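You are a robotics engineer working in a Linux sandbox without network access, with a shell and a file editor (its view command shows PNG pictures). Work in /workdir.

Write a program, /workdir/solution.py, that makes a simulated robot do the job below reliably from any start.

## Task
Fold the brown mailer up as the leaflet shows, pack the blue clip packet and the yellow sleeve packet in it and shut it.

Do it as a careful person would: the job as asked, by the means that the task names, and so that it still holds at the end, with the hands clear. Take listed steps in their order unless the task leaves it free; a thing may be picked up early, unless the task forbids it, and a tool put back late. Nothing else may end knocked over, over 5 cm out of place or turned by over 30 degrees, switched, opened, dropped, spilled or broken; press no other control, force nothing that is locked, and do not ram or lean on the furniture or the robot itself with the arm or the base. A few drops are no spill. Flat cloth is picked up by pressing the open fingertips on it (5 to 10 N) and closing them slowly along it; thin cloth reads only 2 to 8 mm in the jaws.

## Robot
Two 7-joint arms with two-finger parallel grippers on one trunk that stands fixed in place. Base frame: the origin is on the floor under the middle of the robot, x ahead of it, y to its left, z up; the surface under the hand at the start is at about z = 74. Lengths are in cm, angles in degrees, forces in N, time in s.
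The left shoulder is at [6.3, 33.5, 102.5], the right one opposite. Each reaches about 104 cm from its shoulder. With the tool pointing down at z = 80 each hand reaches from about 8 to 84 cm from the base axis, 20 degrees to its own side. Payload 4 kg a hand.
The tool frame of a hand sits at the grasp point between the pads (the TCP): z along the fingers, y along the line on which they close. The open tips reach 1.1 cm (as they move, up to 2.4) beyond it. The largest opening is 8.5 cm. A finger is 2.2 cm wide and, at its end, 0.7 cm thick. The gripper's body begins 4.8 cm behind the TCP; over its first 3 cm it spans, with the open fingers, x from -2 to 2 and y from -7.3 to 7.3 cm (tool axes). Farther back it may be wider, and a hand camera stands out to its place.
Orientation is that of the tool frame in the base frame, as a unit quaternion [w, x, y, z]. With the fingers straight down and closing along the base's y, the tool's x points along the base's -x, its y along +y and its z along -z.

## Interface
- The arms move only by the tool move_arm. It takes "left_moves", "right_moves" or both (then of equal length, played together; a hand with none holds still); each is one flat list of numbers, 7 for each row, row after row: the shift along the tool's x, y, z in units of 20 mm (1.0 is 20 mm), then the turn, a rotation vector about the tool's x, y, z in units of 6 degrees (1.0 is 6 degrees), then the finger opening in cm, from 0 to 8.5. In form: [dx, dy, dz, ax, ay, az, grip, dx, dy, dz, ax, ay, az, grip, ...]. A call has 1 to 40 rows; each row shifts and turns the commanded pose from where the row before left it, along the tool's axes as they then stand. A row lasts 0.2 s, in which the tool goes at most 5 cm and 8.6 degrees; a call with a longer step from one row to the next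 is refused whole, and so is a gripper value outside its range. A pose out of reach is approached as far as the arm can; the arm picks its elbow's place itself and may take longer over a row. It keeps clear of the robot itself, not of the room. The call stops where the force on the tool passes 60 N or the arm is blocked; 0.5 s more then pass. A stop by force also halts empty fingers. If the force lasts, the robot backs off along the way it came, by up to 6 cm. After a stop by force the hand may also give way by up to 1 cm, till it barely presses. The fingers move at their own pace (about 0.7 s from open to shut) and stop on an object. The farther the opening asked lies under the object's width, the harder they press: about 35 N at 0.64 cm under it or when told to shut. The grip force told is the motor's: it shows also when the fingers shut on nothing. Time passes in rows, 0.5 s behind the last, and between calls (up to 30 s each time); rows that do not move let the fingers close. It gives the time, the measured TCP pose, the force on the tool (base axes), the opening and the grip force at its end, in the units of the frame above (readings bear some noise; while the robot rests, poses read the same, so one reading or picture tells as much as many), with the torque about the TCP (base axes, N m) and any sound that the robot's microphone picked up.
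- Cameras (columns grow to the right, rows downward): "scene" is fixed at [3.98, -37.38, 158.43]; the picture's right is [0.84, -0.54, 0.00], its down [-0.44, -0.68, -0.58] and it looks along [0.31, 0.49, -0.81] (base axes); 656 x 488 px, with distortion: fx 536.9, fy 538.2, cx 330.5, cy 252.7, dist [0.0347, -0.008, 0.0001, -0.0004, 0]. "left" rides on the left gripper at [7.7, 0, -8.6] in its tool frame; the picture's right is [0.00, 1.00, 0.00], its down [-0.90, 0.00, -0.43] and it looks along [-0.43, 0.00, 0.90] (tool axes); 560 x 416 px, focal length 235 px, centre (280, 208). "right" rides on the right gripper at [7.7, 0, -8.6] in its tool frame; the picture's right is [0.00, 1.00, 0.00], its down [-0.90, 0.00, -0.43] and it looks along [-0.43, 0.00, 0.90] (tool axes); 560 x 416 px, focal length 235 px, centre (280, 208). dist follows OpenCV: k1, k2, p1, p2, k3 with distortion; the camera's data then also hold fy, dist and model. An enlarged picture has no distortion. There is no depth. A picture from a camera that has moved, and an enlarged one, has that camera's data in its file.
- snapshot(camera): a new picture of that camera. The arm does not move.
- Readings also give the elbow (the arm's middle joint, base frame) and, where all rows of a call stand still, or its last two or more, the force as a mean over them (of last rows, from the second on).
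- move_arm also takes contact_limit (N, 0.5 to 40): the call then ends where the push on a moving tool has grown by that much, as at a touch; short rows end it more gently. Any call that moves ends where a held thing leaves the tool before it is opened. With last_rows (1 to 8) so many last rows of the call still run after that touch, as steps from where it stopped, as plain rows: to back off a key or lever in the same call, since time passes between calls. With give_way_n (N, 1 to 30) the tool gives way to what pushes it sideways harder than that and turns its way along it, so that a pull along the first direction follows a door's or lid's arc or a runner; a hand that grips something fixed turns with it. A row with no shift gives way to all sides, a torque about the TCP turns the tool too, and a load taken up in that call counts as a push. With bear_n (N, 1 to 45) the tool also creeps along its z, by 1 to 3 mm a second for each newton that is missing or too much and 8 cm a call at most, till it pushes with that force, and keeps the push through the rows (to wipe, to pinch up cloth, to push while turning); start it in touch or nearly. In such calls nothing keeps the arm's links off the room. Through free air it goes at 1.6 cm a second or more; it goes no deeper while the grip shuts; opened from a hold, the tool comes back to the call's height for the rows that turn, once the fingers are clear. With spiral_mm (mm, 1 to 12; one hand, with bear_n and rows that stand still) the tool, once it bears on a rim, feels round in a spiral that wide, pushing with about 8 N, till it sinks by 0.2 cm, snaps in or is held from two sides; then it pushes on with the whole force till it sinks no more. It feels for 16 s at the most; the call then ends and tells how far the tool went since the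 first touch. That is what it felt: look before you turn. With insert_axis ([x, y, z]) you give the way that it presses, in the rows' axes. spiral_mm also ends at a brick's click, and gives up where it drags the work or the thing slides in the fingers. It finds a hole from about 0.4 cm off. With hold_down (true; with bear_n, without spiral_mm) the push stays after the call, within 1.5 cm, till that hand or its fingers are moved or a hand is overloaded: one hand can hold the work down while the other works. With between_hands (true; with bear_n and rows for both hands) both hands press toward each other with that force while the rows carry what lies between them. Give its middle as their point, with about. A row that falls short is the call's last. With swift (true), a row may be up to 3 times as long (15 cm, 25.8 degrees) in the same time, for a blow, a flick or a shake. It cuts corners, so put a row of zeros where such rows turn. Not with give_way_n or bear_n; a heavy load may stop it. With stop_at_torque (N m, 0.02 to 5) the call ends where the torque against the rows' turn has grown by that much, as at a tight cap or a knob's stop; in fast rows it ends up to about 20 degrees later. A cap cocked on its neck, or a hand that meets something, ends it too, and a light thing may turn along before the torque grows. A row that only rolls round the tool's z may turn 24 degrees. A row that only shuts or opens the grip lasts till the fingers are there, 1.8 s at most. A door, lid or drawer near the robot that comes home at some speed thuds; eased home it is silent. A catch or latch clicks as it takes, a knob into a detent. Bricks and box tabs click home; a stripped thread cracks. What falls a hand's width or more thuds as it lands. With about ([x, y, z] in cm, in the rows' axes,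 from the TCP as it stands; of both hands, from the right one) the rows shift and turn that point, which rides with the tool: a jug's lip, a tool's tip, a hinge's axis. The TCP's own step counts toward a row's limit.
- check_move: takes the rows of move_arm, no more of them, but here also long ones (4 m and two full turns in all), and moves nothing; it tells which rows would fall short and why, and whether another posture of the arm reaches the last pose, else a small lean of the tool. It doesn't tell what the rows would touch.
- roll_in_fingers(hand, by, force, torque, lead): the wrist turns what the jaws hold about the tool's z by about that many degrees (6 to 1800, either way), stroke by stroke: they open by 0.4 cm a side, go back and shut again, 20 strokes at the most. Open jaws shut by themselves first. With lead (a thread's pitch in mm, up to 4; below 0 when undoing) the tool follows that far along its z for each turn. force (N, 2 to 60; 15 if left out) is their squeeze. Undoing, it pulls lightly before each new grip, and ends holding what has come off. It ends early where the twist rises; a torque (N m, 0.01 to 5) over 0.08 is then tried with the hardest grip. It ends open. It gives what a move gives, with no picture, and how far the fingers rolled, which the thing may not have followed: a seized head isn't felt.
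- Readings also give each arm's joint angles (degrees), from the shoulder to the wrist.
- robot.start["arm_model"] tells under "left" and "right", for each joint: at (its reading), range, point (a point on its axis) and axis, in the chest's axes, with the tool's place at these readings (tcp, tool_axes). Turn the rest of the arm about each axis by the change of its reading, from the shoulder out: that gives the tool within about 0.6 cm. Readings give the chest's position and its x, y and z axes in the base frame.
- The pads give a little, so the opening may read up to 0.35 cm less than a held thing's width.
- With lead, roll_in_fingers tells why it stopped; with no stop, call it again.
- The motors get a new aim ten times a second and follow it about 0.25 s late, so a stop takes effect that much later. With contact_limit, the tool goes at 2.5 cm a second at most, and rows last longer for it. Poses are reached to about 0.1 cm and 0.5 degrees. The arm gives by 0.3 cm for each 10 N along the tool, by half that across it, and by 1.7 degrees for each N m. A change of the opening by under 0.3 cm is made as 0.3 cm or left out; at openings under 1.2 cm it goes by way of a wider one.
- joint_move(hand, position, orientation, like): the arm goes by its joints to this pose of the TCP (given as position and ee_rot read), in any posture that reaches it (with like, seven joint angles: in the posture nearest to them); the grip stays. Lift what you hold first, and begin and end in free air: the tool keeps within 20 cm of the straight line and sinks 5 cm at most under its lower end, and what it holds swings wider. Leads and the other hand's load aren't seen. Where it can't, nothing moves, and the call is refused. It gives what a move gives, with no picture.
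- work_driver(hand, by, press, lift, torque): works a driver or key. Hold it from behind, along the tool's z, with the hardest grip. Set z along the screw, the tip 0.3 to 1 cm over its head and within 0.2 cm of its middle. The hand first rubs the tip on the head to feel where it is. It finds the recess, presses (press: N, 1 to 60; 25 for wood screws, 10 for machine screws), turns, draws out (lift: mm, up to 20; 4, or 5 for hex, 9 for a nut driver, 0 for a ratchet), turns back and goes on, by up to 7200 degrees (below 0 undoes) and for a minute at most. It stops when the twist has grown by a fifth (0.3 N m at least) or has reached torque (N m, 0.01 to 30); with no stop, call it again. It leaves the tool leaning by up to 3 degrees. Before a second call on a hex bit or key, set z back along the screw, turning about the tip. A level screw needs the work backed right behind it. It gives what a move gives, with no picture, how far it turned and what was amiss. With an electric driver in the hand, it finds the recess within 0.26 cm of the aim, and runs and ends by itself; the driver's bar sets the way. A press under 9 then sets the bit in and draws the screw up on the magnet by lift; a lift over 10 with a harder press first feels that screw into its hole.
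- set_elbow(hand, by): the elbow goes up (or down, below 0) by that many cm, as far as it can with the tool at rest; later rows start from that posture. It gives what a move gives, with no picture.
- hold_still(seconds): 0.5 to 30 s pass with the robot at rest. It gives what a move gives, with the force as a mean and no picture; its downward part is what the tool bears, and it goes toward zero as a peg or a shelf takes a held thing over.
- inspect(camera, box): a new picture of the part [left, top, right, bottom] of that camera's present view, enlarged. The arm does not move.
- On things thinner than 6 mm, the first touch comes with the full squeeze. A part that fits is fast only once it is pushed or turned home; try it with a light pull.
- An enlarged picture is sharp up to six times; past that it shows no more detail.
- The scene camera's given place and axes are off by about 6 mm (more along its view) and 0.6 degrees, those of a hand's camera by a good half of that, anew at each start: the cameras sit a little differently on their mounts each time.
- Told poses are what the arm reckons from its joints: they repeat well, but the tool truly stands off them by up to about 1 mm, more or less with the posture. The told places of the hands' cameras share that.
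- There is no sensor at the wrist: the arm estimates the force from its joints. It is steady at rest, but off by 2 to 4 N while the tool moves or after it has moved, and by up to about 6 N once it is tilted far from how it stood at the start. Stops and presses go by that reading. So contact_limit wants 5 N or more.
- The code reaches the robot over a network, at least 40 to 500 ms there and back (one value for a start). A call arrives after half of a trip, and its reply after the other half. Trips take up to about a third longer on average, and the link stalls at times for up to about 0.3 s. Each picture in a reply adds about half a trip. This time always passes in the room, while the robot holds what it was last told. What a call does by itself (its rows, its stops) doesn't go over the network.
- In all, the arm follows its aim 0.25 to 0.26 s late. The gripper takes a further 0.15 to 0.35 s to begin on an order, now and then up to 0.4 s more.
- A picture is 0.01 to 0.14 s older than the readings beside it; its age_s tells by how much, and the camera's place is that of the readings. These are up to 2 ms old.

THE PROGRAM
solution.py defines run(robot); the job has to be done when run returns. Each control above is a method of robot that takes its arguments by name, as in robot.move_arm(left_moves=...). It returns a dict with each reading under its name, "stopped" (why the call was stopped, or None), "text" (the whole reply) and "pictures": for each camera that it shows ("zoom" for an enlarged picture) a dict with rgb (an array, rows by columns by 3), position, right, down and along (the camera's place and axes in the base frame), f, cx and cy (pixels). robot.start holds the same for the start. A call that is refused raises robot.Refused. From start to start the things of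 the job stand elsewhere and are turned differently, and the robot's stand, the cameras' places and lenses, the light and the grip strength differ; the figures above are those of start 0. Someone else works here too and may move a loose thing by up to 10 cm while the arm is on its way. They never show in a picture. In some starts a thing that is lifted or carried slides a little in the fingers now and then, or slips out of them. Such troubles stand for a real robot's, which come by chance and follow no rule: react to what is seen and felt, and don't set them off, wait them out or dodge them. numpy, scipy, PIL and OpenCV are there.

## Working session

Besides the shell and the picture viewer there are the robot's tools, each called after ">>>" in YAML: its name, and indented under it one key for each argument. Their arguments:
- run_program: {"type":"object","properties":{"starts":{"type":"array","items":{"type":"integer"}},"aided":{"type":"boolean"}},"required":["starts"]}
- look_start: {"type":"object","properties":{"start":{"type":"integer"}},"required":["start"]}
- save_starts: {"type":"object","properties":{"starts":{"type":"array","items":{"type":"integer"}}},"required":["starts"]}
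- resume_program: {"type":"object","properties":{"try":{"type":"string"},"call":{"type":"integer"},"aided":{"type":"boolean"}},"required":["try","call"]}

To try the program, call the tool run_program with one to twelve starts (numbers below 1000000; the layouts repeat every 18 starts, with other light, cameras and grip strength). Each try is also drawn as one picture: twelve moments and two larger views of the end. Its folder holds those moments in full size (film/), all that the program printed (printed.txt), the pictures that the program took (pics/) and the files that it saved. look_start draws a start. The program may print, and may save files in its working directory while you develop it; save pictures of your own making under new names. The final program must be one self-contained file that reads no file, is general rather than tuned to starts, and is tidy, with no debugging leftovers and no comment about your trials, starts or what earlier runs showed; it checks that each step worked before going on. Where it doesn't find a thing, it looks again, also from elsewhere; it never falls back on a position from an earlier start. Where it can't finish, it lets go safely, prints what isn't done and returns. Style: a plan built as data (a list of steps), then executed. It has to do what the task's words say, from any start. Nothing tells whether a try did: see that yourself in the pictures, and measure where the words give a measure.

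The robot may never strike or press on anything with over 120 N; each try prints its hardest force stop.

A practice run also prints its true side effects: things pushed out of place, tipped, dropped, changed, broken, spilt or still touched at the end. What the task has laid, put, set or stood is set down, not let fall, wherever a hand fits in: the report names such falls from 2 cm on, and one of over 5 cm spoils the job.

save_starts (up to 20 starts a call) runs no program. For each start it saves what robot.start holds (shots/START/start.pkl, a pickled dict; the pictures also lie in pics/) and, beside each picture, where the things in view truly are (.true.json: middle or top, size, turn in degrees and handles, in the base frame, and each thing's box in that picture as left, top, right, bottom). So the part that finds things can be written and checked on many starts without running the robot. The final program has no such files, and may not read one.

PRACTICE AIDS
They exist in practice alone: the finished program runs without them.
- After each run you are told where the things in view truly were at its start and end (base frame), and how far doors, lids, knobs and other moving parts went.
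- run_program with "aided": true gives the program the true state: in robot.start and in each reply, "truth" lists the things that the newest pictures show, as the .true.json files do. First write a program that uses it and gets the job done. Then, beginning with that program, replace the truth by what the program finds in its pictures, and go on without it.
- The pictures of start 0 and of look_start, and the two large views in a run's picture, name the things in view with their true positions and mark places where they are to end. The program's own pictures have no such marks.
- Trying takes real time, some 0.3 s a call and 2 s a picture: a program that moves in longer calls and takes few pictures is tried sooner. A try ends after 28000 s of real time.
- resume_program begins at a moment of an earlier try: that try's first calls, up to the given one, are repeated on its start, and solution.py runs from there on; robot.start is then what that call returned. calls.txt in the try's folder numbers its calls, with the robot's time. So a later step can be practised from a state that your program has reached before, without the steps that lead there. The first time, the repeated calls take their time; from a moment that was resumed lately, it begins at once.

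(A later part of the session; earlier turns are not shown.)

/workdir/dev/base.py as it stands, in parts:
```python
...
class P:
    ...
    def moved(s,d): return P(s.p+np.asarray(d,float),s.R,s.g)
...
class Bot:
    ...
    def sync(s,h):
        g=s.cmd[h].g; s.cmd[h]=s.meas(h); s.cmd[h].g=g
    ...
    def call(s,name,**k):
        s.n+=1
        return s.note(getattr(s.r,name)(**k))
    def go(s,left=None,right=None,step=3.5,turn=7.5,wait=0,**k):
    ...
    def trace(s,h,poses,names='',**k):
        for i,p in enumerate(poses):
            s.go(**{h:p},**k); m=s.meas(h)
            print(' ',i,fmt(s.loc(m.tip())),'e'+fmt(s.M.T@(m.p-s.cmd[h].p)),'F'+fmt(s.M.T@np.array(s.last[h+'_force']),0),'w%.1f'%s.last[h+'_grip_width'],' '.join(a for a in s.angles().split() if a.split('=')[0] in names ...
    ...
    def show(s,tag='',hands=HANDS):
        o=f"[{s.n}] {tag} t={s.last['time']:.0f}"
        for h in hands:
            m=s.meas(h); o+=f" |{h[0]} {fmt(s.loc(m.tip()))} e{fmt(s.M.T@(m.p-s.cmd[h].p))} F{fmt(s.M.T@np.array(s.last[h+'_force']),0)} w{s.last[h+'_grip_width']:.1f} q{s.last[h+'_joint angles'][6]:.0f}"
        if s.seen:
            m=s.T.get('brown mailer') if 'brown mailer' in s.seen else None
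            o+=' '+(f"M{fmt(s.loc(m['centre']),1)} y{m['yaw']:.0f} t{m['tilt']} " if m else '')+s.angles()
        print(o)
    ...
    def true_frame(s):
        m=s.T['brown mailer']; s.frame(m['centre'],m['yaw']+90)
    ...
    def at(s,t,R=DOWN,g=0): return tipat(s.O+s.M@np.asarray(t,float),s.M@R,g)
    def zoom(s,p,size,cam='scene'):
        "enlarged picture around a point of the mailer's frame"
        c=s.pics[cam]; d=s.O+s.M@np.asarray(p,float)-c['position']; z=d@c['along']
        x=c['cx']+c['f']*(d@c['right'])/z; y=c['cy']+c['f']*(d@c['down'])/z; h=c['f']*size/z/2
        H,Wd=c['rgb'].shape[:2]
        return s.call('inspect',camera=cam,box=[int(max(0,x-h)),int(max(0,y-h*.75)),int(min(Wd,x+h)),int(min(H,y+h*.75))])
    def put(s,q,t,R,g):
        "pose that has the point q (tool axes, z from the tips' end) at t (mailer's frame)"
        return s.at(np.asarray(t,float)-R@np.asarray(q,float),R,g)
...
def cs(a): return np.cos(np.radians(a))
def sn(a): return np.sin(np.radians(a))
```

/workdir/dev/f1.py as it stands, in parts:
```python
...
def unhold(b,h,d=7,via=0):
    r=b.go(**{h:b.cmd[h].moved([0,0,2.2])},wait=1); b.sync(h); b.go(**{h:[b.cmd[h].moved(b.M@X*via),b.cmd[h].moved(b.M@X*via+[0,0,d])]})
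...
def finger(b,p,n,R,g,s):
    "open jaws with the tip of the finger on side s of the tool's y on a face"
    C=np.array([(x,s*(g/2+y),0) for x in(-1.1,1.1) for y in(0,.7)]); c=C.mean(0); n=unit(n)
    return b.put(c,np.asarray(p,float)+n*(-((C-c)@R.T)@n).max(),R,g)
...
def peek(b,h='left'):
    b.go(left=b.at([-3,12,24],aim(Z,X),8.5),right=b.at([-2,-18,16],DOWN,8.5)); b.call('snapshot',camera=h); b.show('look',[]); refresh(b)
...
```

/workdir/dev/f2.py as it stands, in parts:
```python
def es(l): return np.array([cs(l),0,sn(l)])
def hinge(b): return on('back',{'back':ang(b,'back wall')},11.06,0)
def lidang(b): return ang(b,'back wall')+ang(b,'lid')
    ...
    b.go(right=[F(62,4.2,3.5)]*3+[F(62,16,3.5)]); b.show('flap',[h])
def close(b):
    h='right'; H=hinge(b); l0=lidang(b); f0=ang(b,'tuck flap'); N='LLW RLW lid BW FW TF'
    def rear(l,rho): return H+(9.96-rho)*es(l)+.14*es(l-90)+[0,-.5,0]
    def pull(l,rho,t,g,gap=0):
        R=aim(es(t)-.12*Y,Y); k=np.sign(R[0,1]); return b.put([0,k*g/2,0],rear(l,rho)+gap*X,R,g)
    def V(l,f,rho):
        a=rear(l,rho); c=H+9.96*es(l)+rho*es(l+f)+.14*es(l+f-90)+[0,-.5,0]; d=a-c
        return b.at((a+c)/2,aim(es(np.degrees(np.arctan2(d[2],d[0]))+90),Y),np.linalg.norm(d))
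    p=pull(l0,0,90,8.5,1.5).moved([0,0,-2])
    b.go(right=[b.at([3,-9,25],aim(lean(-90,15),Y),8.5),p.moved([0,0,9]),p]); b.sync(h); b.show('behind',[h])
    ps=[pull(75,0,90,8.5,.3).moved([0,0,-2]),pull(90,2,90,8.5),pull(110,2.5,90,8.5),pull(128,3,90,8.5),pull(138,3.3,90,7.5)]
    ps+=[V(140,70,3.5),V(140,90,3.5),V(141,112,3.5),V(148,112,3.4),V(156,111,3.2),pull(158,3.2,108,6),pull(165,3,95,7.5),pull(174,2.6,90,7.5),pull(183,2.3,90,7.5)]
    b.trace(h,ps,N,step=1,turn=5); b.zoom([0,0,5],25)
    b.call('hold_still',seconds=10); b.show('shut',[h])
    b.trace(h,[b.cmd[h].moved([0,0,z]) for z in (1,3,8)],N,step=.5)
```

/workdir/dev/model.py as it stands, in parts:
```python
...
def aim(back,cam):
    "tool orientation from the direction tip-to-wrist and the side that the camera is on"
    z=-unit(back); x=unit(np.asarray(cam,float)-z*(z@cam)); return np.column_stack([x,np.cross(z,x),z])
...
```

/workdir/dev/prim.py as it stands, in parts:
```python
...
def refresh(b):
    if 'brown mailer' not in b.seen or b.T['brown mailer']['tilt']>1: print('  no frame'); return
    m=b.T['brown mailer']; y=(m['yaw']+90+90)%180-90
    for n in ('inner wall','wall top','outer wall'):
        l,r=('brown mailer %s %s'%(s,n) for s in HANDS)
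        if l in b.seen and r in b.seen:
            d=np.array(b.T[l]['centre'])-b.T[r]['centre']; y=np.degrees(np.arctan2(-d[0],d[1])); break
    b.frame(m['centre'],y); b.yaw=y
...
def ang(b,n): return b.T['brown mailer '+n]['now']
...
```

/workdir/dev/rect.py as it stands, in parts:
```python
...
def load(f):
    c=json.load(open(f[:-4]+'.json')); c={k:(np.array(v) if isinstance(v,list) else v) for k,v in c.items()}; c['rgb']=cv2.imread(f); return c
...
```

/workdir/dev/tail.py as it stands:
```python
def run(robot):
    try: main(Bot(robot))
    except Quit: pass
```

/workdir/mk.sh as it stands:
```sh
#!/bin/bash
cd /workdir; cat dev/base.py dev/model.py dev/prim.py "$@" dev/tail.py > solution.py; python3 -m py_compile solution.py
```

View /workdir/tmp/m.png

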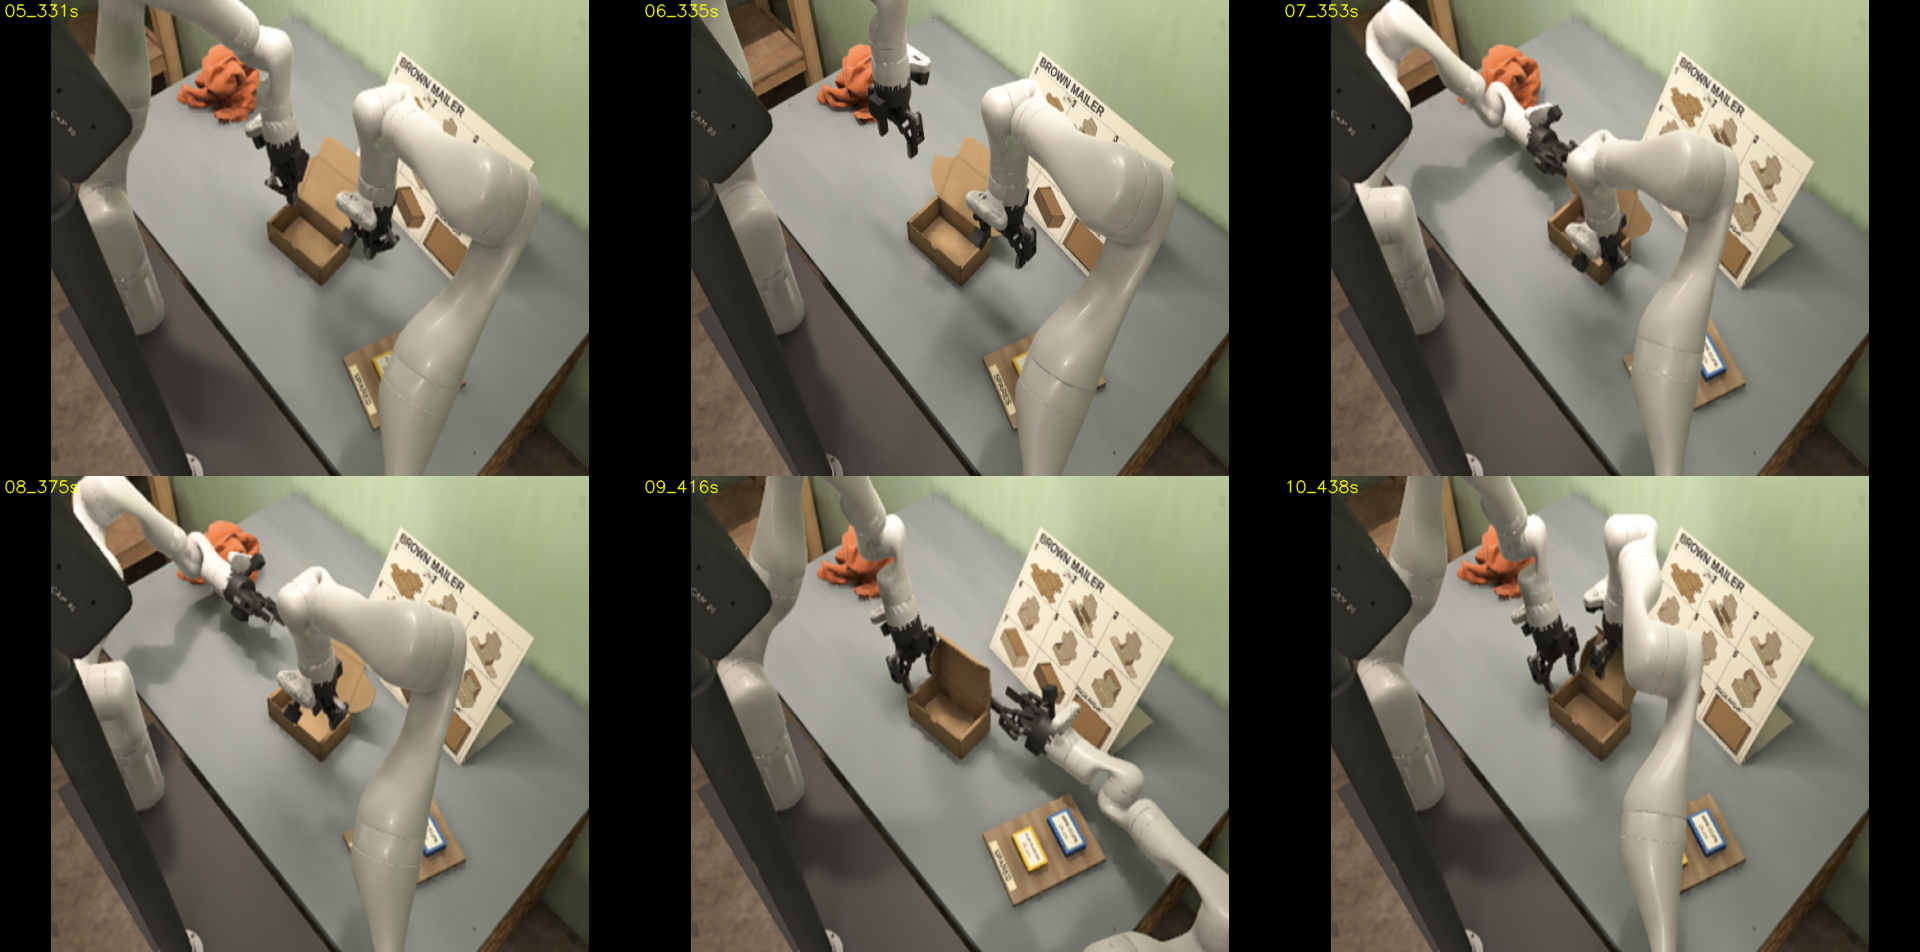

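```bash
cd /workdir; python3 - <<'E'
s=open('dev/f2.py').read()
a=s.index('def close')
s=s[:a]+'''def close(b):
    h='right'; H=hinge(b)+[0,-.5,0]; l0=lidang(b); f0=ang(b,'tuck flap'); N='LLW RLW lid BW FW TF'
    def R(t,side): return aim(es(t)*cs(side)-Y*sn(side),Y)
    def onflap(l,f,r): return H+9.96*es(l)+r*es(l+f)+.14*es(l+f-90)
    def push(l,f,side,gap=0): return finger(b,onflap(l,f,3.2)+gap*es(l+f-90),es(l+f-90),R(100,side),4.6,-1)
    def V(l,f,t,r=3.3):
        c=onflap(l,f,r); n=es(l-90); g=(.2-(c-H)@n)/(es(t-90)@n)
        return b.put([0,-g/2,0],c,R(t,3),g)
    def onlid(l,s,t,g): return b.put([0,g/2,0],H+s*es(l)+.2*es(l-90),R(t,3),g)
    p=push(l0,f0,20,1.5)
    b.go(right=[b.at([5,-12,24],R(100,20),4.6),p.moved([0,0,5]),p]); b.sync(h); b.show('behind',[h])
    ps=[push(*k) for k in ((60,62,20),(80,70,18),(100,72,15),(120,74,10),(134,82,5))]
    ps+=[V(138,98,104),V(140,112,106),V(148,112,110),V(156,111,113),onlid(157,5.8,108,6),onlid(163,6.2,97,8),onlid(172,6.5,90,8.5),onlid(184,6.5,86,8.5)]
    b.trace(h,ps,N,step=1,turn=5); b.zoom([0,0,5],25)
    b.call('hold_still',seconds=10); b.show('shut',[h])
    b.trace(h,[b.cmd[h].moved([0,0,z]) for z in (.5,1,3,8)],N,step=.5)
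'''
open('dev/f2.py','w').write(s)
E
cat > dev/m.py <<'E'
def main(b):
    b.true_frame(); b.call('snapshot',camera='scene'); refresh(b); b.cmd['left'].g=7
    b.T['brown mailer tuck flap']=dict(now=52); b.T['brown mailer lid']=dict(now=-33); b.T['brown mailer back wall']=dict(now=90)
    close(b); unhold(b,'left',10); peek(b); b.call('hold_still',seconds=20); b.show()
E
./mk.sh dev/f1.py dev/f2.py dev/m.py
```

```text
(no output)
```

>>> resume_program:
  try: "051_start10"
  call: 185
  aided: true

```text
start 10: the program ran to its end; ended at 505 s after 27 calls; force stops 0; side effects: none; picture: runs/052_start10/film.png
truly, at the start (base frame, cm): brown mailer middle [39.0, 18.6, 74.1], turned -91.0 degrees; blue clip packet middle [45.9, -17.6, 76.2], turned -109.0 degrees; brown mailer inside top [39.4, 18.6, 74.3], turned -91.0 degrees; yellow sleeve packet middle [37.4, -14.7, 76.2], turned -109.0 degrees; brown mailer left lid wing middle [55.2, 28.3, 74.1], turned to 0.0 degrees (shut 90.0, open 0.0); brown mailer left back ear middle [47.1, 29.3, 74.1], turned to 0.0 degrees (shut 90.0, open 0.0); spares work board middle [40.7, -15.8, 74.7], turned -109.0 degrees; brown mailer left wall top middle [39.2, 33.7, 74.1], turned to -0.0 degrees (shut 90.0, open 0.0); brown mailer left inner wall middle [39.3, 36.9, 74.1], turned to -0.0 degrees (shut 90.0, open 0.0); brown mailer left outer wall middle [39.2, 30.4, 74.1], turned to -0.0 degrees (shut 90.0, open 0.0); brown mailer lid middle [55.1, 18.4, 74.1], turned to -0.0 degrees (shut 90.0, open 0.0); brown mailer back wall middle [47.2, 18.5, 74.1], turned to -0.0 degrees (shut 90.0, open 0.0); brown mailer tuck flap middle [62.7, 18.3, 74.1], turned to -0.0 degrees (shut 90.0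, open 0.0); brown mailer left front ear middle [31.2, 29.5, 74.1], turned to -0.0 degrees (shut 90.0, open 0.0); brown mailer right inner wall middle [38.8, 0.4, 74.1], turned to -0.0 degrees (shut 90.0, open 0.0); brown mailer right wall top middle [38.8, 3.6, 74.1], turned to -0.0 degrees (shut 90.0, open 0.0)
truly, at the end (base frame, cm): brown mailer middle [45.2, 19.6, 74.1], turned -85.0 degrees; blue clip packet middle [45.9, -17.6, 76.2], turned -109.0 degrees; yellow sleeve packet middle [37.4, -14.7, 76.2], turned -109.0 degrees; brown mailer right wall top middle [46.0, 11.1, 80.0], turned to 92.1 degrees (shut 90.0, open 0.0); brown mailer right outer wall middle [46.0, 10.8, 77.1], turned to 89.5 degrees (shut 90.0, open 0.0); brown mailer right front ear middle [43.0, 10.8, 77.0], turned to 89.4 degrees (shut 90.0, open 0.0); brown mailer right inner wall middle [45.9, 11.5, 77.2], turned to 87.2 degrees (shut 90.0, open 0.0); brown mailer right lid wing middle [46.0, 12.4, 77.7], turned to 101.7 degrees (shut 90.0, open 0.0); brown mailer left wall top middle [44.4, 28.1, 80.0], turned to 94.1 degrees (shut 90.0, open 0.0); brown mailer lid middle [45.2, 19.6, 79.8], turned to 91.5 degrees (shut 90.0, open 0.0); brown mailer left lid wing middle [44.6, 26.8, 77.7], turned to 101.7 degrees (shut 90.0, open 0.0); brown mailer left front ear middle [41.5, 27.8, 77.0], turned to 89.8 degrees (shut 90.0, open 0.0); brown mailer left outer wall middle [44.4, 28.4, 77.1], turned to 89.6 degrees (shut 90.0, open 0.0); brown mailer left inner wall middle [44.4, 27.7, 77.1], turned to 85.2 degrees (shut 90.0, open 0.0); brown mailer front wall middle [40.0, 19.1, 77.1], turned to 89.3 degrees (shut 90.0, open 0.0); brown mailer tuck flap middle [40.3, 19.1, 77.0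], turned to 88.0 degrees (shut 90.0, open 0.0)
truly, parts that move: brown mailer left lid wing turns from 90 (shut) to 0 (open) degrees: 0 at the start, 0 to 171.7 on the way, 101.7 at the end; brown mailer left back ear turns from 90 (shut) to 0 (open) degrees: 0 at the start, 0 to 90.6 on the way, 89.9 at the end; brown mailer left wall top turns from 90 (shut) to 0 (open) degrees: -0 at the start, -0 to 94.3 on the way, 94.1 at the end; brown mailer left inner wall turns from 90 (shut) to 0 (open) degrees: -0 at the start, -0 to 85.2 on the way, 85.2 at the end; brown mailer left outer wall turns from 90 (shut) to 0 (open) degrees: -0 at the start, -0 to 90.4 on the way, 89.6 at the end; brown mailer lid turns from 90 (shut) to 0 (open) degrees: -0 at the start, -38.4 to 91.5 on the way, 91.5 at the end; brown mailer back wall turns from 90 (shut) to 0 (open) degrees: -0 at the start, -0 to 91.3 on the way, 91.1 at the end; brown mailer tuck flap turns from 90 (shut) to 0 (open) degrees: -0 at the start, -0 to 104.2 on the way, 88 at the end
[2] behind t=438 |r (14.13,-0.56,18.52) e(0.00,0.00,0.00) F(-1,1,2) w4.7 q50 M(0.0,0.0,0.2) y-85 t0 BW=90 FW=90 LBE=91 LIW=85 LLW=102 LOW=90 LWT=94 lid=-33 RIW=87 RLW=102 RWT=92 TF=52
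  0 (11.53,-0.45,18.19) e(-0.04,0.05,0.01) F(1,0,2) w4.7 BW=90 FW=90 LLW=102 lid=-24 RLW=102 TF=53
  1 (7.02,-0.45,18.41) e(-0.04,0.06,-0.07) F(2,-0,2) w4.7 BW=91 FW=90 LLW=102 lid=-5 RLW=102 TF=55
  2 (2.91,-0.45,17.24) e(-0.04,0.05,-0.05) F(2,2,2) w4.7 BW=91 FW=90 LLW=102 lid=14 RLW=102 TF=59
  3 (-0.48,-0.39,14.69) e(-0.08,0.12,-0.02) F(1,1,2) w4.7 BW=91 FW=90 LLW=102 lid=34 RLW=102 TF=63
  4 (-2.08,-0.39,12.06) e(-0.13,0.10,-0.05) F(0,1,4) w4.8 BW=91 FW=90 LLW=102 lid=48 RLW=102 TF=71
  5 (-2.37,-0.39,10.52) e(-0.20,0.10,-0.03) F(-2,1,4) w4.2 BW=90 FW=90 LLW=102 lid=55 RLW=102 TF=87
  6 (-2.04,-0.37,9.84) e(-0.33,0.13,-0.05) F(-5,0,5) w4.0 BW=89 FW=90 LLW=102 lid=59 RLW=102 TF=102
  7 (-2.21,-0.41,8.81) e(-0.18,0.09,-0.02) F(-3,1,4) w4.3 BW=89 FW=90 LLW=102 lid=66 RLW=102 TF=103
  8 (-2.34,-0.43,7.70) e(-0.18,0.07,-0.01) F(-3,1,4) w4.7 BW=89 FW=90 LLW=102 lid=73 RLW=102 TF=101
  9 (-2.99,-0.43,7.43) e(-0.04,0.06,-0.15) F(0,0,2) w6.0 BW=90 FW=89 LLW=102 lid=72 RLW=102 TF=102
  10 (-4.64,-0.41,7.56) e(0.04,0.09,-0.03) F(1,-1,3) w8.1 FW=89 LLW=102 lid=72 RLW=102 TF=102
  11 (-5.55,-0.40,7.11) e(-0.06,0.10,-0.03) F(-1,-1,4) w8.5 FW=89 LLW=102 lid=80 RLW=102 TF=98
  12 (-5.61,-0.44,6.22) e(-0.04,0.06,0.13) F(-1,-1,5) w8.6 FW=89 LLW=102 lid=92 RLW=102 TF=88
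[17] shut t=470 |r (-5.61,-0.44,6.21) e(-0.04,0.06,0.12) F(-1,-1,5) w8.6 q31 M(0.1,-0.0,0.1) y-85 t0 FW=89 LBE=91 LFE=90 LIW=85 LLW=102 LOW=90 LWT=94 lid=92 RFE=89 RLW=102 RWT=92 TF=88
  0 (-5.59,-0.41,6.44) e(-0.02,0.09,-0.15) F(-1,-1,1) w8.5 FW=89 LLW=102 lid=92 RLW=102 TF=88
  1 (-5.61,-0.41,6.97) e(-0.04,0.09,-0.12) F(-1,-1,-0) w8.5 FW=89 LLW=102 lid=92 RLW=102 TF=88
  2 (-5.62,-0.38,8.97) e(-0.05,0.12,-0.12) F(-1,-0,-2) w8.5 FW=89 LLW=102 lid=92 RLW=102 TF=88
  3 (-5.54,-0.40,14.03) e(0.03,0.10,-0.06) F(-1,1,-1) w8.5 BW=91 FW=89 LLW=102 lid=92 RLW=102 TF=88
[26] look t=483 M(0.1,-0.0,0.1) y-85 t0 FW=89 LFE=90 LIW=85 LLW=102 LOW=90 LWT=94 lid=92 RFE=89 RIW=87 RLW=102 ROW=90 RWT=92
[27]  t=504 |l (-3.00,12.09,23.89) e(0.05,0.08,-0.08) F(0,-1,-0) w8.4 q-4 |r (-2.10,-17.84,15.85) e(0.06,0.14,-0.15) F(-0,0,1) w8.5 q119 M(0.0,0.0,0.1) y-85 t0 FW=89 LFE=90 LIW=85 LLW=102 LOW=90 LWT=94 lid=92 RFE=89 RIW=87 RLW=102 ROW=90 RWT=92
```

```bash
cd /workdir; python3 - <<'E'
import pickle,json,glob,numpy as np
for i in range(18):
    s=pickle.load(open(f'shots/{i}/start.pkl','rb')); T={}
    for f in glob.glob(f'shots/{i}/pics/*.true.json'):
        for t in json.load(open(f))['things']: T[t['name']]=t
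    p=s['pictures']
    print(i,T['brown mailer']['foot_top_z'][0],np.round(s['left_position']).astype(int),np.round(s['left_joint angles']).astype(int),np.round(s['right_position']).astype(int),np.round(s['right_joint angles']).astype(int),round(p['left']['f']),round(p['right']['f']),np.round(p['scene']['position']).astype(int))
print(s.keys(),p['left'].keys(),s['chest position'])
E
```

```text
0 74.0 [ 53  33 100] [  30   29   48   86  -22   75 -160] [ 51 -19 103] [-10  30 -46  79  22  80 144] 235 235 [  4 -37 158]
1 74.0 [ 49  24 103] [ -6  21 -27  86  10  75 159] [ 51 -19 104] [-11  30 -48  77  22  83 144] 235 235 [ 12  73 138]
2 74.0 [ 46  28 108] [-32  21 -55  84  17  84 157] [ 53 -13 101] [  0  34 -40  74  21  80 141] 235 235 [ 25  -9 175]
3 74.0 [ 48  25 101] [-28  29 -60  90  26  76 145] [ 51 -18  98] [-11  33 -48  84  25  74 141] 235 235 [ 14 -16 172]
4 74.0 [51 36 99] [  29   27   51   90  -22   73 -155] [ 43 -17 107] [ -9  18 -45  86  13  82 144] 235 235 [ 17  71 147]
5 74.0 [ 45   9 108] [ 17  22 -22  75   8  85 142] [ 46 -29 103] [-42  38 -85  91  38  86 136] 235 235 [ 39  73 135]
6 74.0 [ 49  23 104] [-21  29 -55  83  23  80 146] [ 52 -17 103] [ -7  32 -46  76  22  81 142] 235 235 [  7 -39 151]
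7 74.0 [ 55  32 100] [-31  39 -61  78  34  82 151] [ 49 -23 100] [-25  32 -60  88  28  76 141] 235 235 [ 65 -59 150]
8 74.0 [55 31 99] [-23  34 -44  80  24  76 158] [ 52 -16  99] [ -5  34 -43  81  23  74 141] 235 235 [  1  12 206]
9 74.0 [ 49  39 105] [  15   19   33   85  -10   79 -162] [ 53 -11  97] [  8  35 -29  76  17  73 142] 235 235 [  5 -23 158]
10 74.0 [ 53  34 100] [-42  48 -82  84  47  88 142] [ 51 -19  99] [-11  33 -48  84  25  75 141] 235 235 [-11 -46 180]
11 74.0 [50 37 98] [  33   30   60   93  -27   72 -148] [ 52 -15 104] [ -1  32 -40  72  20  83 143] 235 235 [ 14 -21 153]
12 74.0 [ 47  27 106] [-31  24 -58  85  21  82 152] [ 50 -22 101] [-20  32 -57  86  27  77 141] 235 235 [  8 -42 155]
13 74.0 [55 30 98] [-34  49 -78  81  48  87 139] [ 42 -19 107] [-15  16 -48  90  12  80 146] 235 235 [ 10  99 164]
14 74.0 [ 43  16 105] [ -2  18 -37  88  11  78 144] [ 47 -28 107] [-40  32 -79  84  32  89 142] 235 235 [ 42  64 139]
15 74.0 [ 51  20 104] [ -7  26 -38  78  16  81 150] [ 52 -16  98] [ -2  34 -39  81  22  73 142] 235 235 [ -1 -33 157]
16 74.0 [ 47  27 107] [-29  22 -54  84  18  83 155] [ 53 -13 100] [  1  35 -40  75  22  77 140] 235 235 [ 19  80 144]
17 74.0 [ 48  26 100] [-19  24 -41  93  16  70 155] [ 52 -17 104] [ -7  31 -45  75  22  82 143] 235 235 [  3 -42 152]
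dict_keys(['stopped', 'text', 'time', 'left_position', 'left_ee_rot', 'left_force', 'left_moment', 'left_grip_width', 'left_grip_force', 'left_joint angles', 'left_elbow', 'right_position', 'right_ee_rot', 'right_force', 'right_moment', 'right_grip_width', 'right_grip_force', 'right_joint angles', 'right_elbow', 'chest position', 'chest axes', 'pictures', 'arm_model']) dict_keys(['position', 'right', 'down', 'along', 'f', 'cx', 'cy', 'age_s', 'rgb']) [-0.01, -0.0, 102.47]
```

```bash
cd /workdir; ls; wc -l dev/*.py
```

```text
__pycache__
dev
mk.sh
pics
runs
shots
solution.py
start0
tmp
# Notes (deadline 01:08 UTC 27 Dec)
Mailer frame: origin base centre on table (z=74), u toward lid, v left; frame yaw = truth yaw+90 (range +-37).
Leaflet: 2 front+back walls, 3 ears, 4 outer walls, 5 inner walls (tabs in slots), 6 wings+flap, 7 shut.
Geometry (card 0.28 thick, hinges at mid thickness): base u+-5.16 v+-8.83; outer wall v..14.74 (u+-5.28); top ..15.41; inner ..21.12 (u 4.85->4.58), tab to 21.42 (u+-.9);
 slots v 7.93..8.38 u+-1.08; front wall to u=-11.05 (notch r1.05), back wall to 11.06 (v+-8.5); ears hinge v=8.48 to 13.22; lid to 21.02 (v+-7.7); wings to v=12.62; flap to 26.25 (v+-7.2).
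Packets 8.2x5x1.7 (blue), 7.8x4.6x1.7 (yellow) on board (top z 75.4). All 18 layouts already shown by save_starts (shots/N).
Physics: crease rest (from above) 32->10 66->31 83->41 104->53 128->67, with 15 s dwell 76 (~0.55*max+6), friction band +-6 deg; ears bind on outer walls beyond 135 (143:12N,155:16N). All mu ~0.38. Front wall moment ~0.25 Nm. Table mu~0.3.
 pry() in dev/prim.py (finger A lifts to 12 deg by friction, hands over to finger B) lifts the flat front wall reliably. After hold_down: lift, then re-sync cmd (offset 1.6 cm).
  120 dev/base.py
   14 dev/e1.py
   15 dev/e2.py
   18 dev/e3.py
   31 dev/e4.py
   21 dev/e5.py
   22 dev/e6.py
   22 dev/e7.py
  113 dev/f1.py
   48 dev/f2.py
    4 dev/m.py
   38 dev/model.py
   22 dev/mont.py
   82 dev/off.py
   40 dev/prim.py
   20 dev/rect.py
    3 dev/tail.py
  633 total
```

```bash
cd /workdir; cat dev/base.py dev/model.py dev/prim.py
```

```text
import numpy as np, cv2, json, pickle, re
from scipy.spatial.transform import Rotation as Rot, Slerp
np.set_printoptions(precision=2, suppress=True, linewidth=160)
HANDS=('left','right')
def unit(v):
    v=np.asarray(v,float); return v/np.linalg.norm(v)
def rot(axis,deg):
    return Rot.from_rotvec(unit(axis)*np.radians(deg)).as_matrix()
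X,Y,Z=np.eye(3)
DOWN=np.diag([-1.,1,-1])
def reach(w):
    "how far the tips stand beyond the TCP at opening w"
    return np.sqrt(5.75**2-(w/2-0.57)**2)-3.32
def qmat(q): return Rot.from_quat([q[1],q[2],q[3],q[0]]).as_matrix()
def matq(R):
    q=Rot.from_matrix(R).as_quat(); return [q[3],q[0],q[1],q[2]]
def fmt(v,n=2): return '('+','.join(f'{x:.{n}f}' for x in v)+')'
class Quit(Exception): pass
class P:
    def __init__(s,p,R,g): s.p=np.array(p,float); s.R=np.array(R,float); s.g=float(g)
    def tip(s): return s.p+s.R[:,2]*reach(s.g)
    def moved(s,d): return P(s.p+np.asarray(d,float),s.R,s.g)
    def __repr__(s): return f'P(tip={s.tip()},z={s.R[:,2]},x={s.R[:,0]},g={s.g:.2f})'
def tipat(t,R,g): return P(np.asarray(t,float)-np.asarray(R)[:,2]*reach(g),R,g)
def between(a,b,t):
    w=Rot.from_matrix(a.R.T@b.R).as_rotvec()
    R=a.R@Rot.from_rotvec(w*t).as_matrix(); g=a.g+(b.g-a.g)*t
    return tipat(a.tip()+(b.tip()-a.tip())*t,R,g)
def nrows(a,b,step,turn):
    ang=np.degrees(Rot.from_matrix(a.R.T@b.R).magnitude())
    return max(1,int(np.ceil(max(np.linalg.norm(b.p-a.p)/step,np.linalg.norm(b.tip()-a.tip())/step,ang/turn,abs(a.g-b.g)/2.2)-1e-6)))
def encode(a,seq):
    out=[]
    for b in seq:
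        out+=list(a.R.T@(b.p-a.p)/2)+list(np.degrees(Rot.from_matrix(a.R.T@b.R).as_rotvec())/6)+[min(8.5,max(0,b.g))]
        a=b
    return [float(x) for x in out]
class Bot:
    def __init__(s,robot):
        s.r=robot; s.last=dict(robot.start); s.n=0; s.T={}; s.cmd={}; s.pics={}
        s.note(robot.start)
        for h in HANDS: s.cmd[h]=s.meas(h)
    def meas(s,h):
        return P(s.last[h+'_position'],qmat(s.last[h+'_ee_rot']),min(8.5,max(0,s.last[h+'_grip_width'])))
    def sync(s,h):
        g=s.cmd[h].g; s.cmd[h]=s.meas(h); s.cmd[h].g=g
    def note(s,r):
        s.last.update(r); s.pics.update(r.get('pictures') or {})
        t=r.get('truth')
        s.seen=[]
        if t:
            for x in (t['things'] if isinstance(t,dict) else t): s.T[x['name']]=x; s.seen.append(x['name'])
        return r
    def call(s,name,**k):
        s.n+=1
        return s.note(getattr(s.r,name)(**k))
    def go(s,left=None,right=None,step=3.5,turn=7.5,wait=0,**k):
        W={h:(w if isinstance(w,list) else [w]) for h,w in (('left',left),('right',right)) if w is not None}
        m=max(len(w) for w in W.values())
        for h in W: W[h]=W[h]+[W[h][-1]]*(m-len(W[h]))
        seq={h:[] for h in W}; cur={h:s.cmd[h] for h in W}
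        for i in range(m):
            n=max(nrows(cur[h],W[h][i],step,turn) for h in W)
            for h in W:
                seq[h]+=[between(cur[h],W[h][i],(j+1)/n) for j in range(n)]; cur[h]=W[h][i]
        for h in W: seq[h]+=[cur[h]]*wait
        while seq[h]:
            r=s.call('move_arm',**{h+'_moves':encode(s.cmd[h],seq[h][:40]) for h in W},**k)
            why=r['stopped']
            odd=[l for l in r['text'].split('\n') if not l.startswith(('time','left_','right_','chest','left joints','right joints','stops so far'))]
            if odd and not why: print('  NOTE',s.n,' / '.join(odd)[:330])
            if why and 'left the tool' in why:
                i=int(re.search(r'row (\d+)',why).group(1))-1
                for h in W: s.sync(h)
                n=max(nrows(s.cmd[h],seq[h][i],step,turn) for h in W)
                for h in W: seq[h]=[between(s.cmd[h],seq[h][i],(j+1)/n) for j in range(n)]+seq[h][i+1:]
                continue
            for h in W: s.cmd[h]=seq[h][:40][-1]; seq[h]=seq[h][40:]
            if not why and 'bear_n' not in k and max(np.linalg.norm(s.meas(h).p-s.cmd[h].p) for h in W)>2.5:
                s.show('SHORT'); print({h:s.last[h+'_joint angles'] for h in W}); raise Quit
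            if why or 'bear_n' in k:
                for h in W: s.sync(h)
            if why:
                print('  STOP',s.n,why[:90])
                if 'contact_limit' not in k: s.show('stop'); raise Quit
                break
        return r
    def trace(s,h,poses,names='',**k):
        for i,p in enumerate(poses):
            s.go(**{h:p},**k); m=s.meas(h)
            print(' ',i,fmt(s.loc(m.tip())),'e'+fmt(s.M.T@(m.p-s.cmd[h].p)),'F'+fmt(s.M.T@np.array(s.last[h+'_force']),0),'w%.1f'%s.last[h+'_grip_width'],' '.join(a for a in s.angles().split() if a.split('=')[0] in names.split()),*([s.last['sound']] if s.last.get('sound') else []))
    def angles(s):
        ab=lambda n:''.join(w[0] for w in n.split()[2:]).upper() if len(n.split())>3 else n.split()[2]
        return ' '.join(f"{ab(n)}={s.T[n]['now']:.0f}" for n in sorted(s.seen) if abs(s.T[n].get('now',0))>=0.5)
    def show(s,tag='',hands=HANDS):
        o=f"[{s.n}] {tag} t={s.last['time']:.0f}"
        for h in hands:
            m=s.meas(h); o+=f" |{h[0]} {fmt(s.loc(m.tip()))} e{fmt(s.M.T@(m.p-s.cmd[h].p))} F{fmt(s.M.T@np.array(s.last[h+'_force']),0)} w{s.last[h+'_grip_width']:.1f} q{s.last[h+'_joint angles'][6]:.0f}"
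        if s.seen:
            m=s.T.get('brown mailer') if 'brown mailer' in s.seen else None
            o+=' '+(f"M{fmt(s.loc(m['centre']),1)} y{m['yaw']:.0f} t{m['tilt']} " if m else '')+s.angles()
        print(o)
    O=np.array([0,0,74.]); M=np.eye(3)
    def frame(s,c,yaw): s.O=np.array([c[0],c[1],74.]); s.M=rot(Z,yaw)
    def true_frame(s):
        m=s.T['brown mailer']; s.frame(m['centre'],m['yaw']+90)
    def loc(s,p): return s.M.T@(np.asarray(p,float)-s.O)
    def at(s,t,R=DOWN,g=0): return tipat(s.O+s.M@np.asarray(t,float),s.M@R,g)
    def zoom(s,p,size,cam='scene'):
        "enlarged picture around a point of the mailer's frame"
        c=s.pics[cam]; d=s.O+s.M@np.asarray(p,float)-c['position']; z=d@c['along']
        x=c['cx']+c['f']*(d@c['right'])/z; y=c['cy']+c['f']*(d@c['down'])/z; h=c['f']*size/z/2
        H,Wd=c['rgb'].shape[:2]
        return s.call('inspect',camera=cam,box=[int(max(0,x-h)),int(max(0,y-h*.75)),int(min(Wd,x+h)),int(min(H,y+h*.75))])
    def put(s,q,t,R,g):
        "pose that has the point q (tool axes, z from the tips' end) at t (mailer's frame)"
        return s.at(np.asarray(t,float)-R@np.asarray(q,float),R,g)
    def hold(s,h,n): return s.go(**{h:s.cmd[h]},wait=2,bear_n=n,hold_down=True,insert_axis=list(s.cmd[h].R.T@-Z))
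def cs(a): return np.cos(np.radians(a))
def sn(a): return np.sin(np.radians(a))
# --- card model (mailer frame: u toward the lid, v left, z up; hinges at mid thickness)
HALF=0.14
def _panels():
    def sym(half): return half+[(u,-v) for u,v in half[::-1]]
    notch=[(-11.05+1.05*cs(a),1.05*sn(a)) for a in (90,60,30,5)]
    corner=[(23.95+2.3*sn(a),4.9+2.3*cs(a)) for a in (0,22,45,68,90)]
    out={'base':(None,None,None,sym([(-5.16,8.83),(5.16,8.83)])),
         'front':('base',(-5.16,0),Y,sym([(-5.16,8.5),(-11.05,8.5)]+notch)),
         'back':('base',(5.16,0),-Y,sym([(5.16,8.5),(11.06,8.5)])),
         'lid':('back',(11.06,0),-Y,sym([(11.06,7.7),(21.02,7.7)])),
         'flap':('lid',(21.02,0),-Y,sym([(21.02,7.2)]+corner))}
    ear=[(5.46,8.48),(5.46,12.85),(5.85,13.22),(9.2,13.22),(10.65,10.75),(10.85,8.48)]
    wing=[(11.4,7.7),(11.55,8.6),(12,9.6),(12.85,10.6),(14,11.6),(15.5,12.62),(18.65,12.62),(20.35,7.7)]
    for s,n in ((1,'L'),(-1,'R')):
        def part(parent,v,pts): return parent,(0,s*v),s*X,[(a,s*b) for a,b in pts]
        def both(half): return half+[(-u,v) for u,v in half[::-1]]
        out['fear'+n]=part('front',8.48,[(-u,v) for u,v in ear])
        out['bear'+n]=part('back',8.48,ear)
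        out['wing'+n]=part('lid',7.7,wing)
        out['outer'+n]=part('base',8.83,both([(5.28,8.83),(5.28,14.74)]))
        out['top'+n]=part('outer'+n,14.74,both([(4.87,14.74),(4.87,15.41)]))
        out['inner'+n]=part('top'+n,15.41,both([(4.85,15.41),(4.58,21.12),(.95,21.12),(.8,21.42)]))
    return out
PANELS=_panels()
def placed(angles):
    "each panel's rotation and shift from the flat blank"
    out={}
    for n,(parent,at,axis,_) in PANELS.items():
        if parent is None: out[n]=(np.eye(3),np.zeros(3)); continue
        R,t=out[parent]; h=np.array([*at,HALF]); F=rot(axis,angles.get(n,0))
        out[n]=(R@F,R@(h-F@h)+t)
    return out
def on(panel,angles,u,v,z=HALF):
    R,t=placed(angles)[panel]; return R@np.array([u,v,z])+t
def aim(back,cam):
    "tool orientation from the direction tip-to-wrist and the side that the camera is on"
    z=-unit(back); x=unit(np.asarray(cam,float)-z*(z@cam)); return np.column_stack([x,np.cross(z,x),z])
def lean(az,tilt): return np.array([sn(tilt)*cs(az),sn(tilt)*sn(az),cs(tilt)])
CORN=np.array([(x,y,0) for x in(-1.1,1.1) for y in(-.7,.7)])
def touch(b,p,n,R,gap=0):
    "shut fingertips over the point p of a face whose normal is n"
    n=unit(n); return b.at(np.asarray(p,float)+n*(gap+(-(CORN@R.T)@n).max()),R,0)
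def face(b,panel,ang,u,v,R,gap=0):
    "shut fingertips on the outer face of a panel"
    F,t=placed(ang)[panel]; return touch(b,F@np.array([u,v,0])+t,-F[:,2],R,gap)
def refresh(b):
    if 'brown mailer' not in b.seen or b.T['brown mailer']['tilt']>1: print('  no frame'); return
    m=b.T['brown mailer']; y=(m['yaw']+90+90)%180-90
    for n in ('inner wall','wall top','outer wall'):
        l,r=('brown mailer %s %s'%(s,n) for s in HANDS)
        if l in b.seen and r in b.seen:
            d=np.array(b.T[l]['centre'])-b.T[r]['centre']; y=np.degrees(np.arctan2(-d[0],d[1])); break
    b.frame(m['centre'],y); b.yaw=y
def holdat(b,h,u,v,R,N=30,up=8):
    b.go(**{h:[touch(b,[u,v,.28],Z,R,up),touch(b,[u,v,.28],Z,R,.3)]}); b.hold(h,N)
def lift(b,h,d=8): b.go(**{h:b.cmd[h].moved([0,0,d])})
def ang(b,n): return b.T['brown mailer '+n]['now']
def pry(b,h,hinge,out,L,side,over=1.2,g=6,rise=1.5,dbg=False,cam=1,tail=True):
    "lift the free edge of a flat panel (hinge point, outward direction) with one finger and hand it to the other"
    out=np.array(out,float); al=np.cross(Z,out)*side; R0=aim(Z,out*cam); hinge=np.array(hinge,float)
    s=np.sign(R0[:,1]@al); A=[-1.1*cam,s*g/2,0]; B=[-1.1*cam,-s*(g/2+.35),0]
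    def R(yaw,roll,back=0): return rot(np.cross(Z,out),back)@rot(Z,yaw*side)@rot(out,roll*side)@R0
    def edge(z,o): return hinge+out*(np.sqrt(L*L-max(z,0)**2)-o)+Z*z
    def a(z,o,roll,yaw=8): return b.put(A,edge(z,o)+al*g/2,R(yaw,roll),g)
    roll=np.degrees(np.arcsin((rise-.35)/(g+.7)))
    b.go(**{h:[a(0,-.9,0).moved([0,0,3]),a(0,-.9,0).moved([0,0,.6]),a(-.15,-.7,0)]},step=2)
    b.go(**{h:[a(-.15,over,0),a(rise*.4,over,roll*.4),a(rise,over,roll)]},step=.6)
    if dbg: b.show('A up',[h])
    def bb(z,o,back): return b.put(B,edge(z,o)-al*(g/2+.35)-Z*(rise-.4),R(-8,roll,back),g)
    b.go(**{h:bb(rise,over,0)},turn=4)
    if dbg: b.show('B in',[h])
    if not tail: return
    b.go(**{h:[bb(rise+.8,over+.2,10),bb(rise+1.6,over+.4,25)]},step=.7,turn=5)
    if dbg: b.show('B up',[h])
def unhold(b,h,d=7):
    b.go(**{h:b.cmd[h].moved([0,0,d+1.5])},wait=1); b.sync(h)
def where(b,n):
    t=b.T['brown mailer '+n]; return fmt(b.loc(t['centre']),1) if 'brown mailer '+n in b.seen else '?'
```

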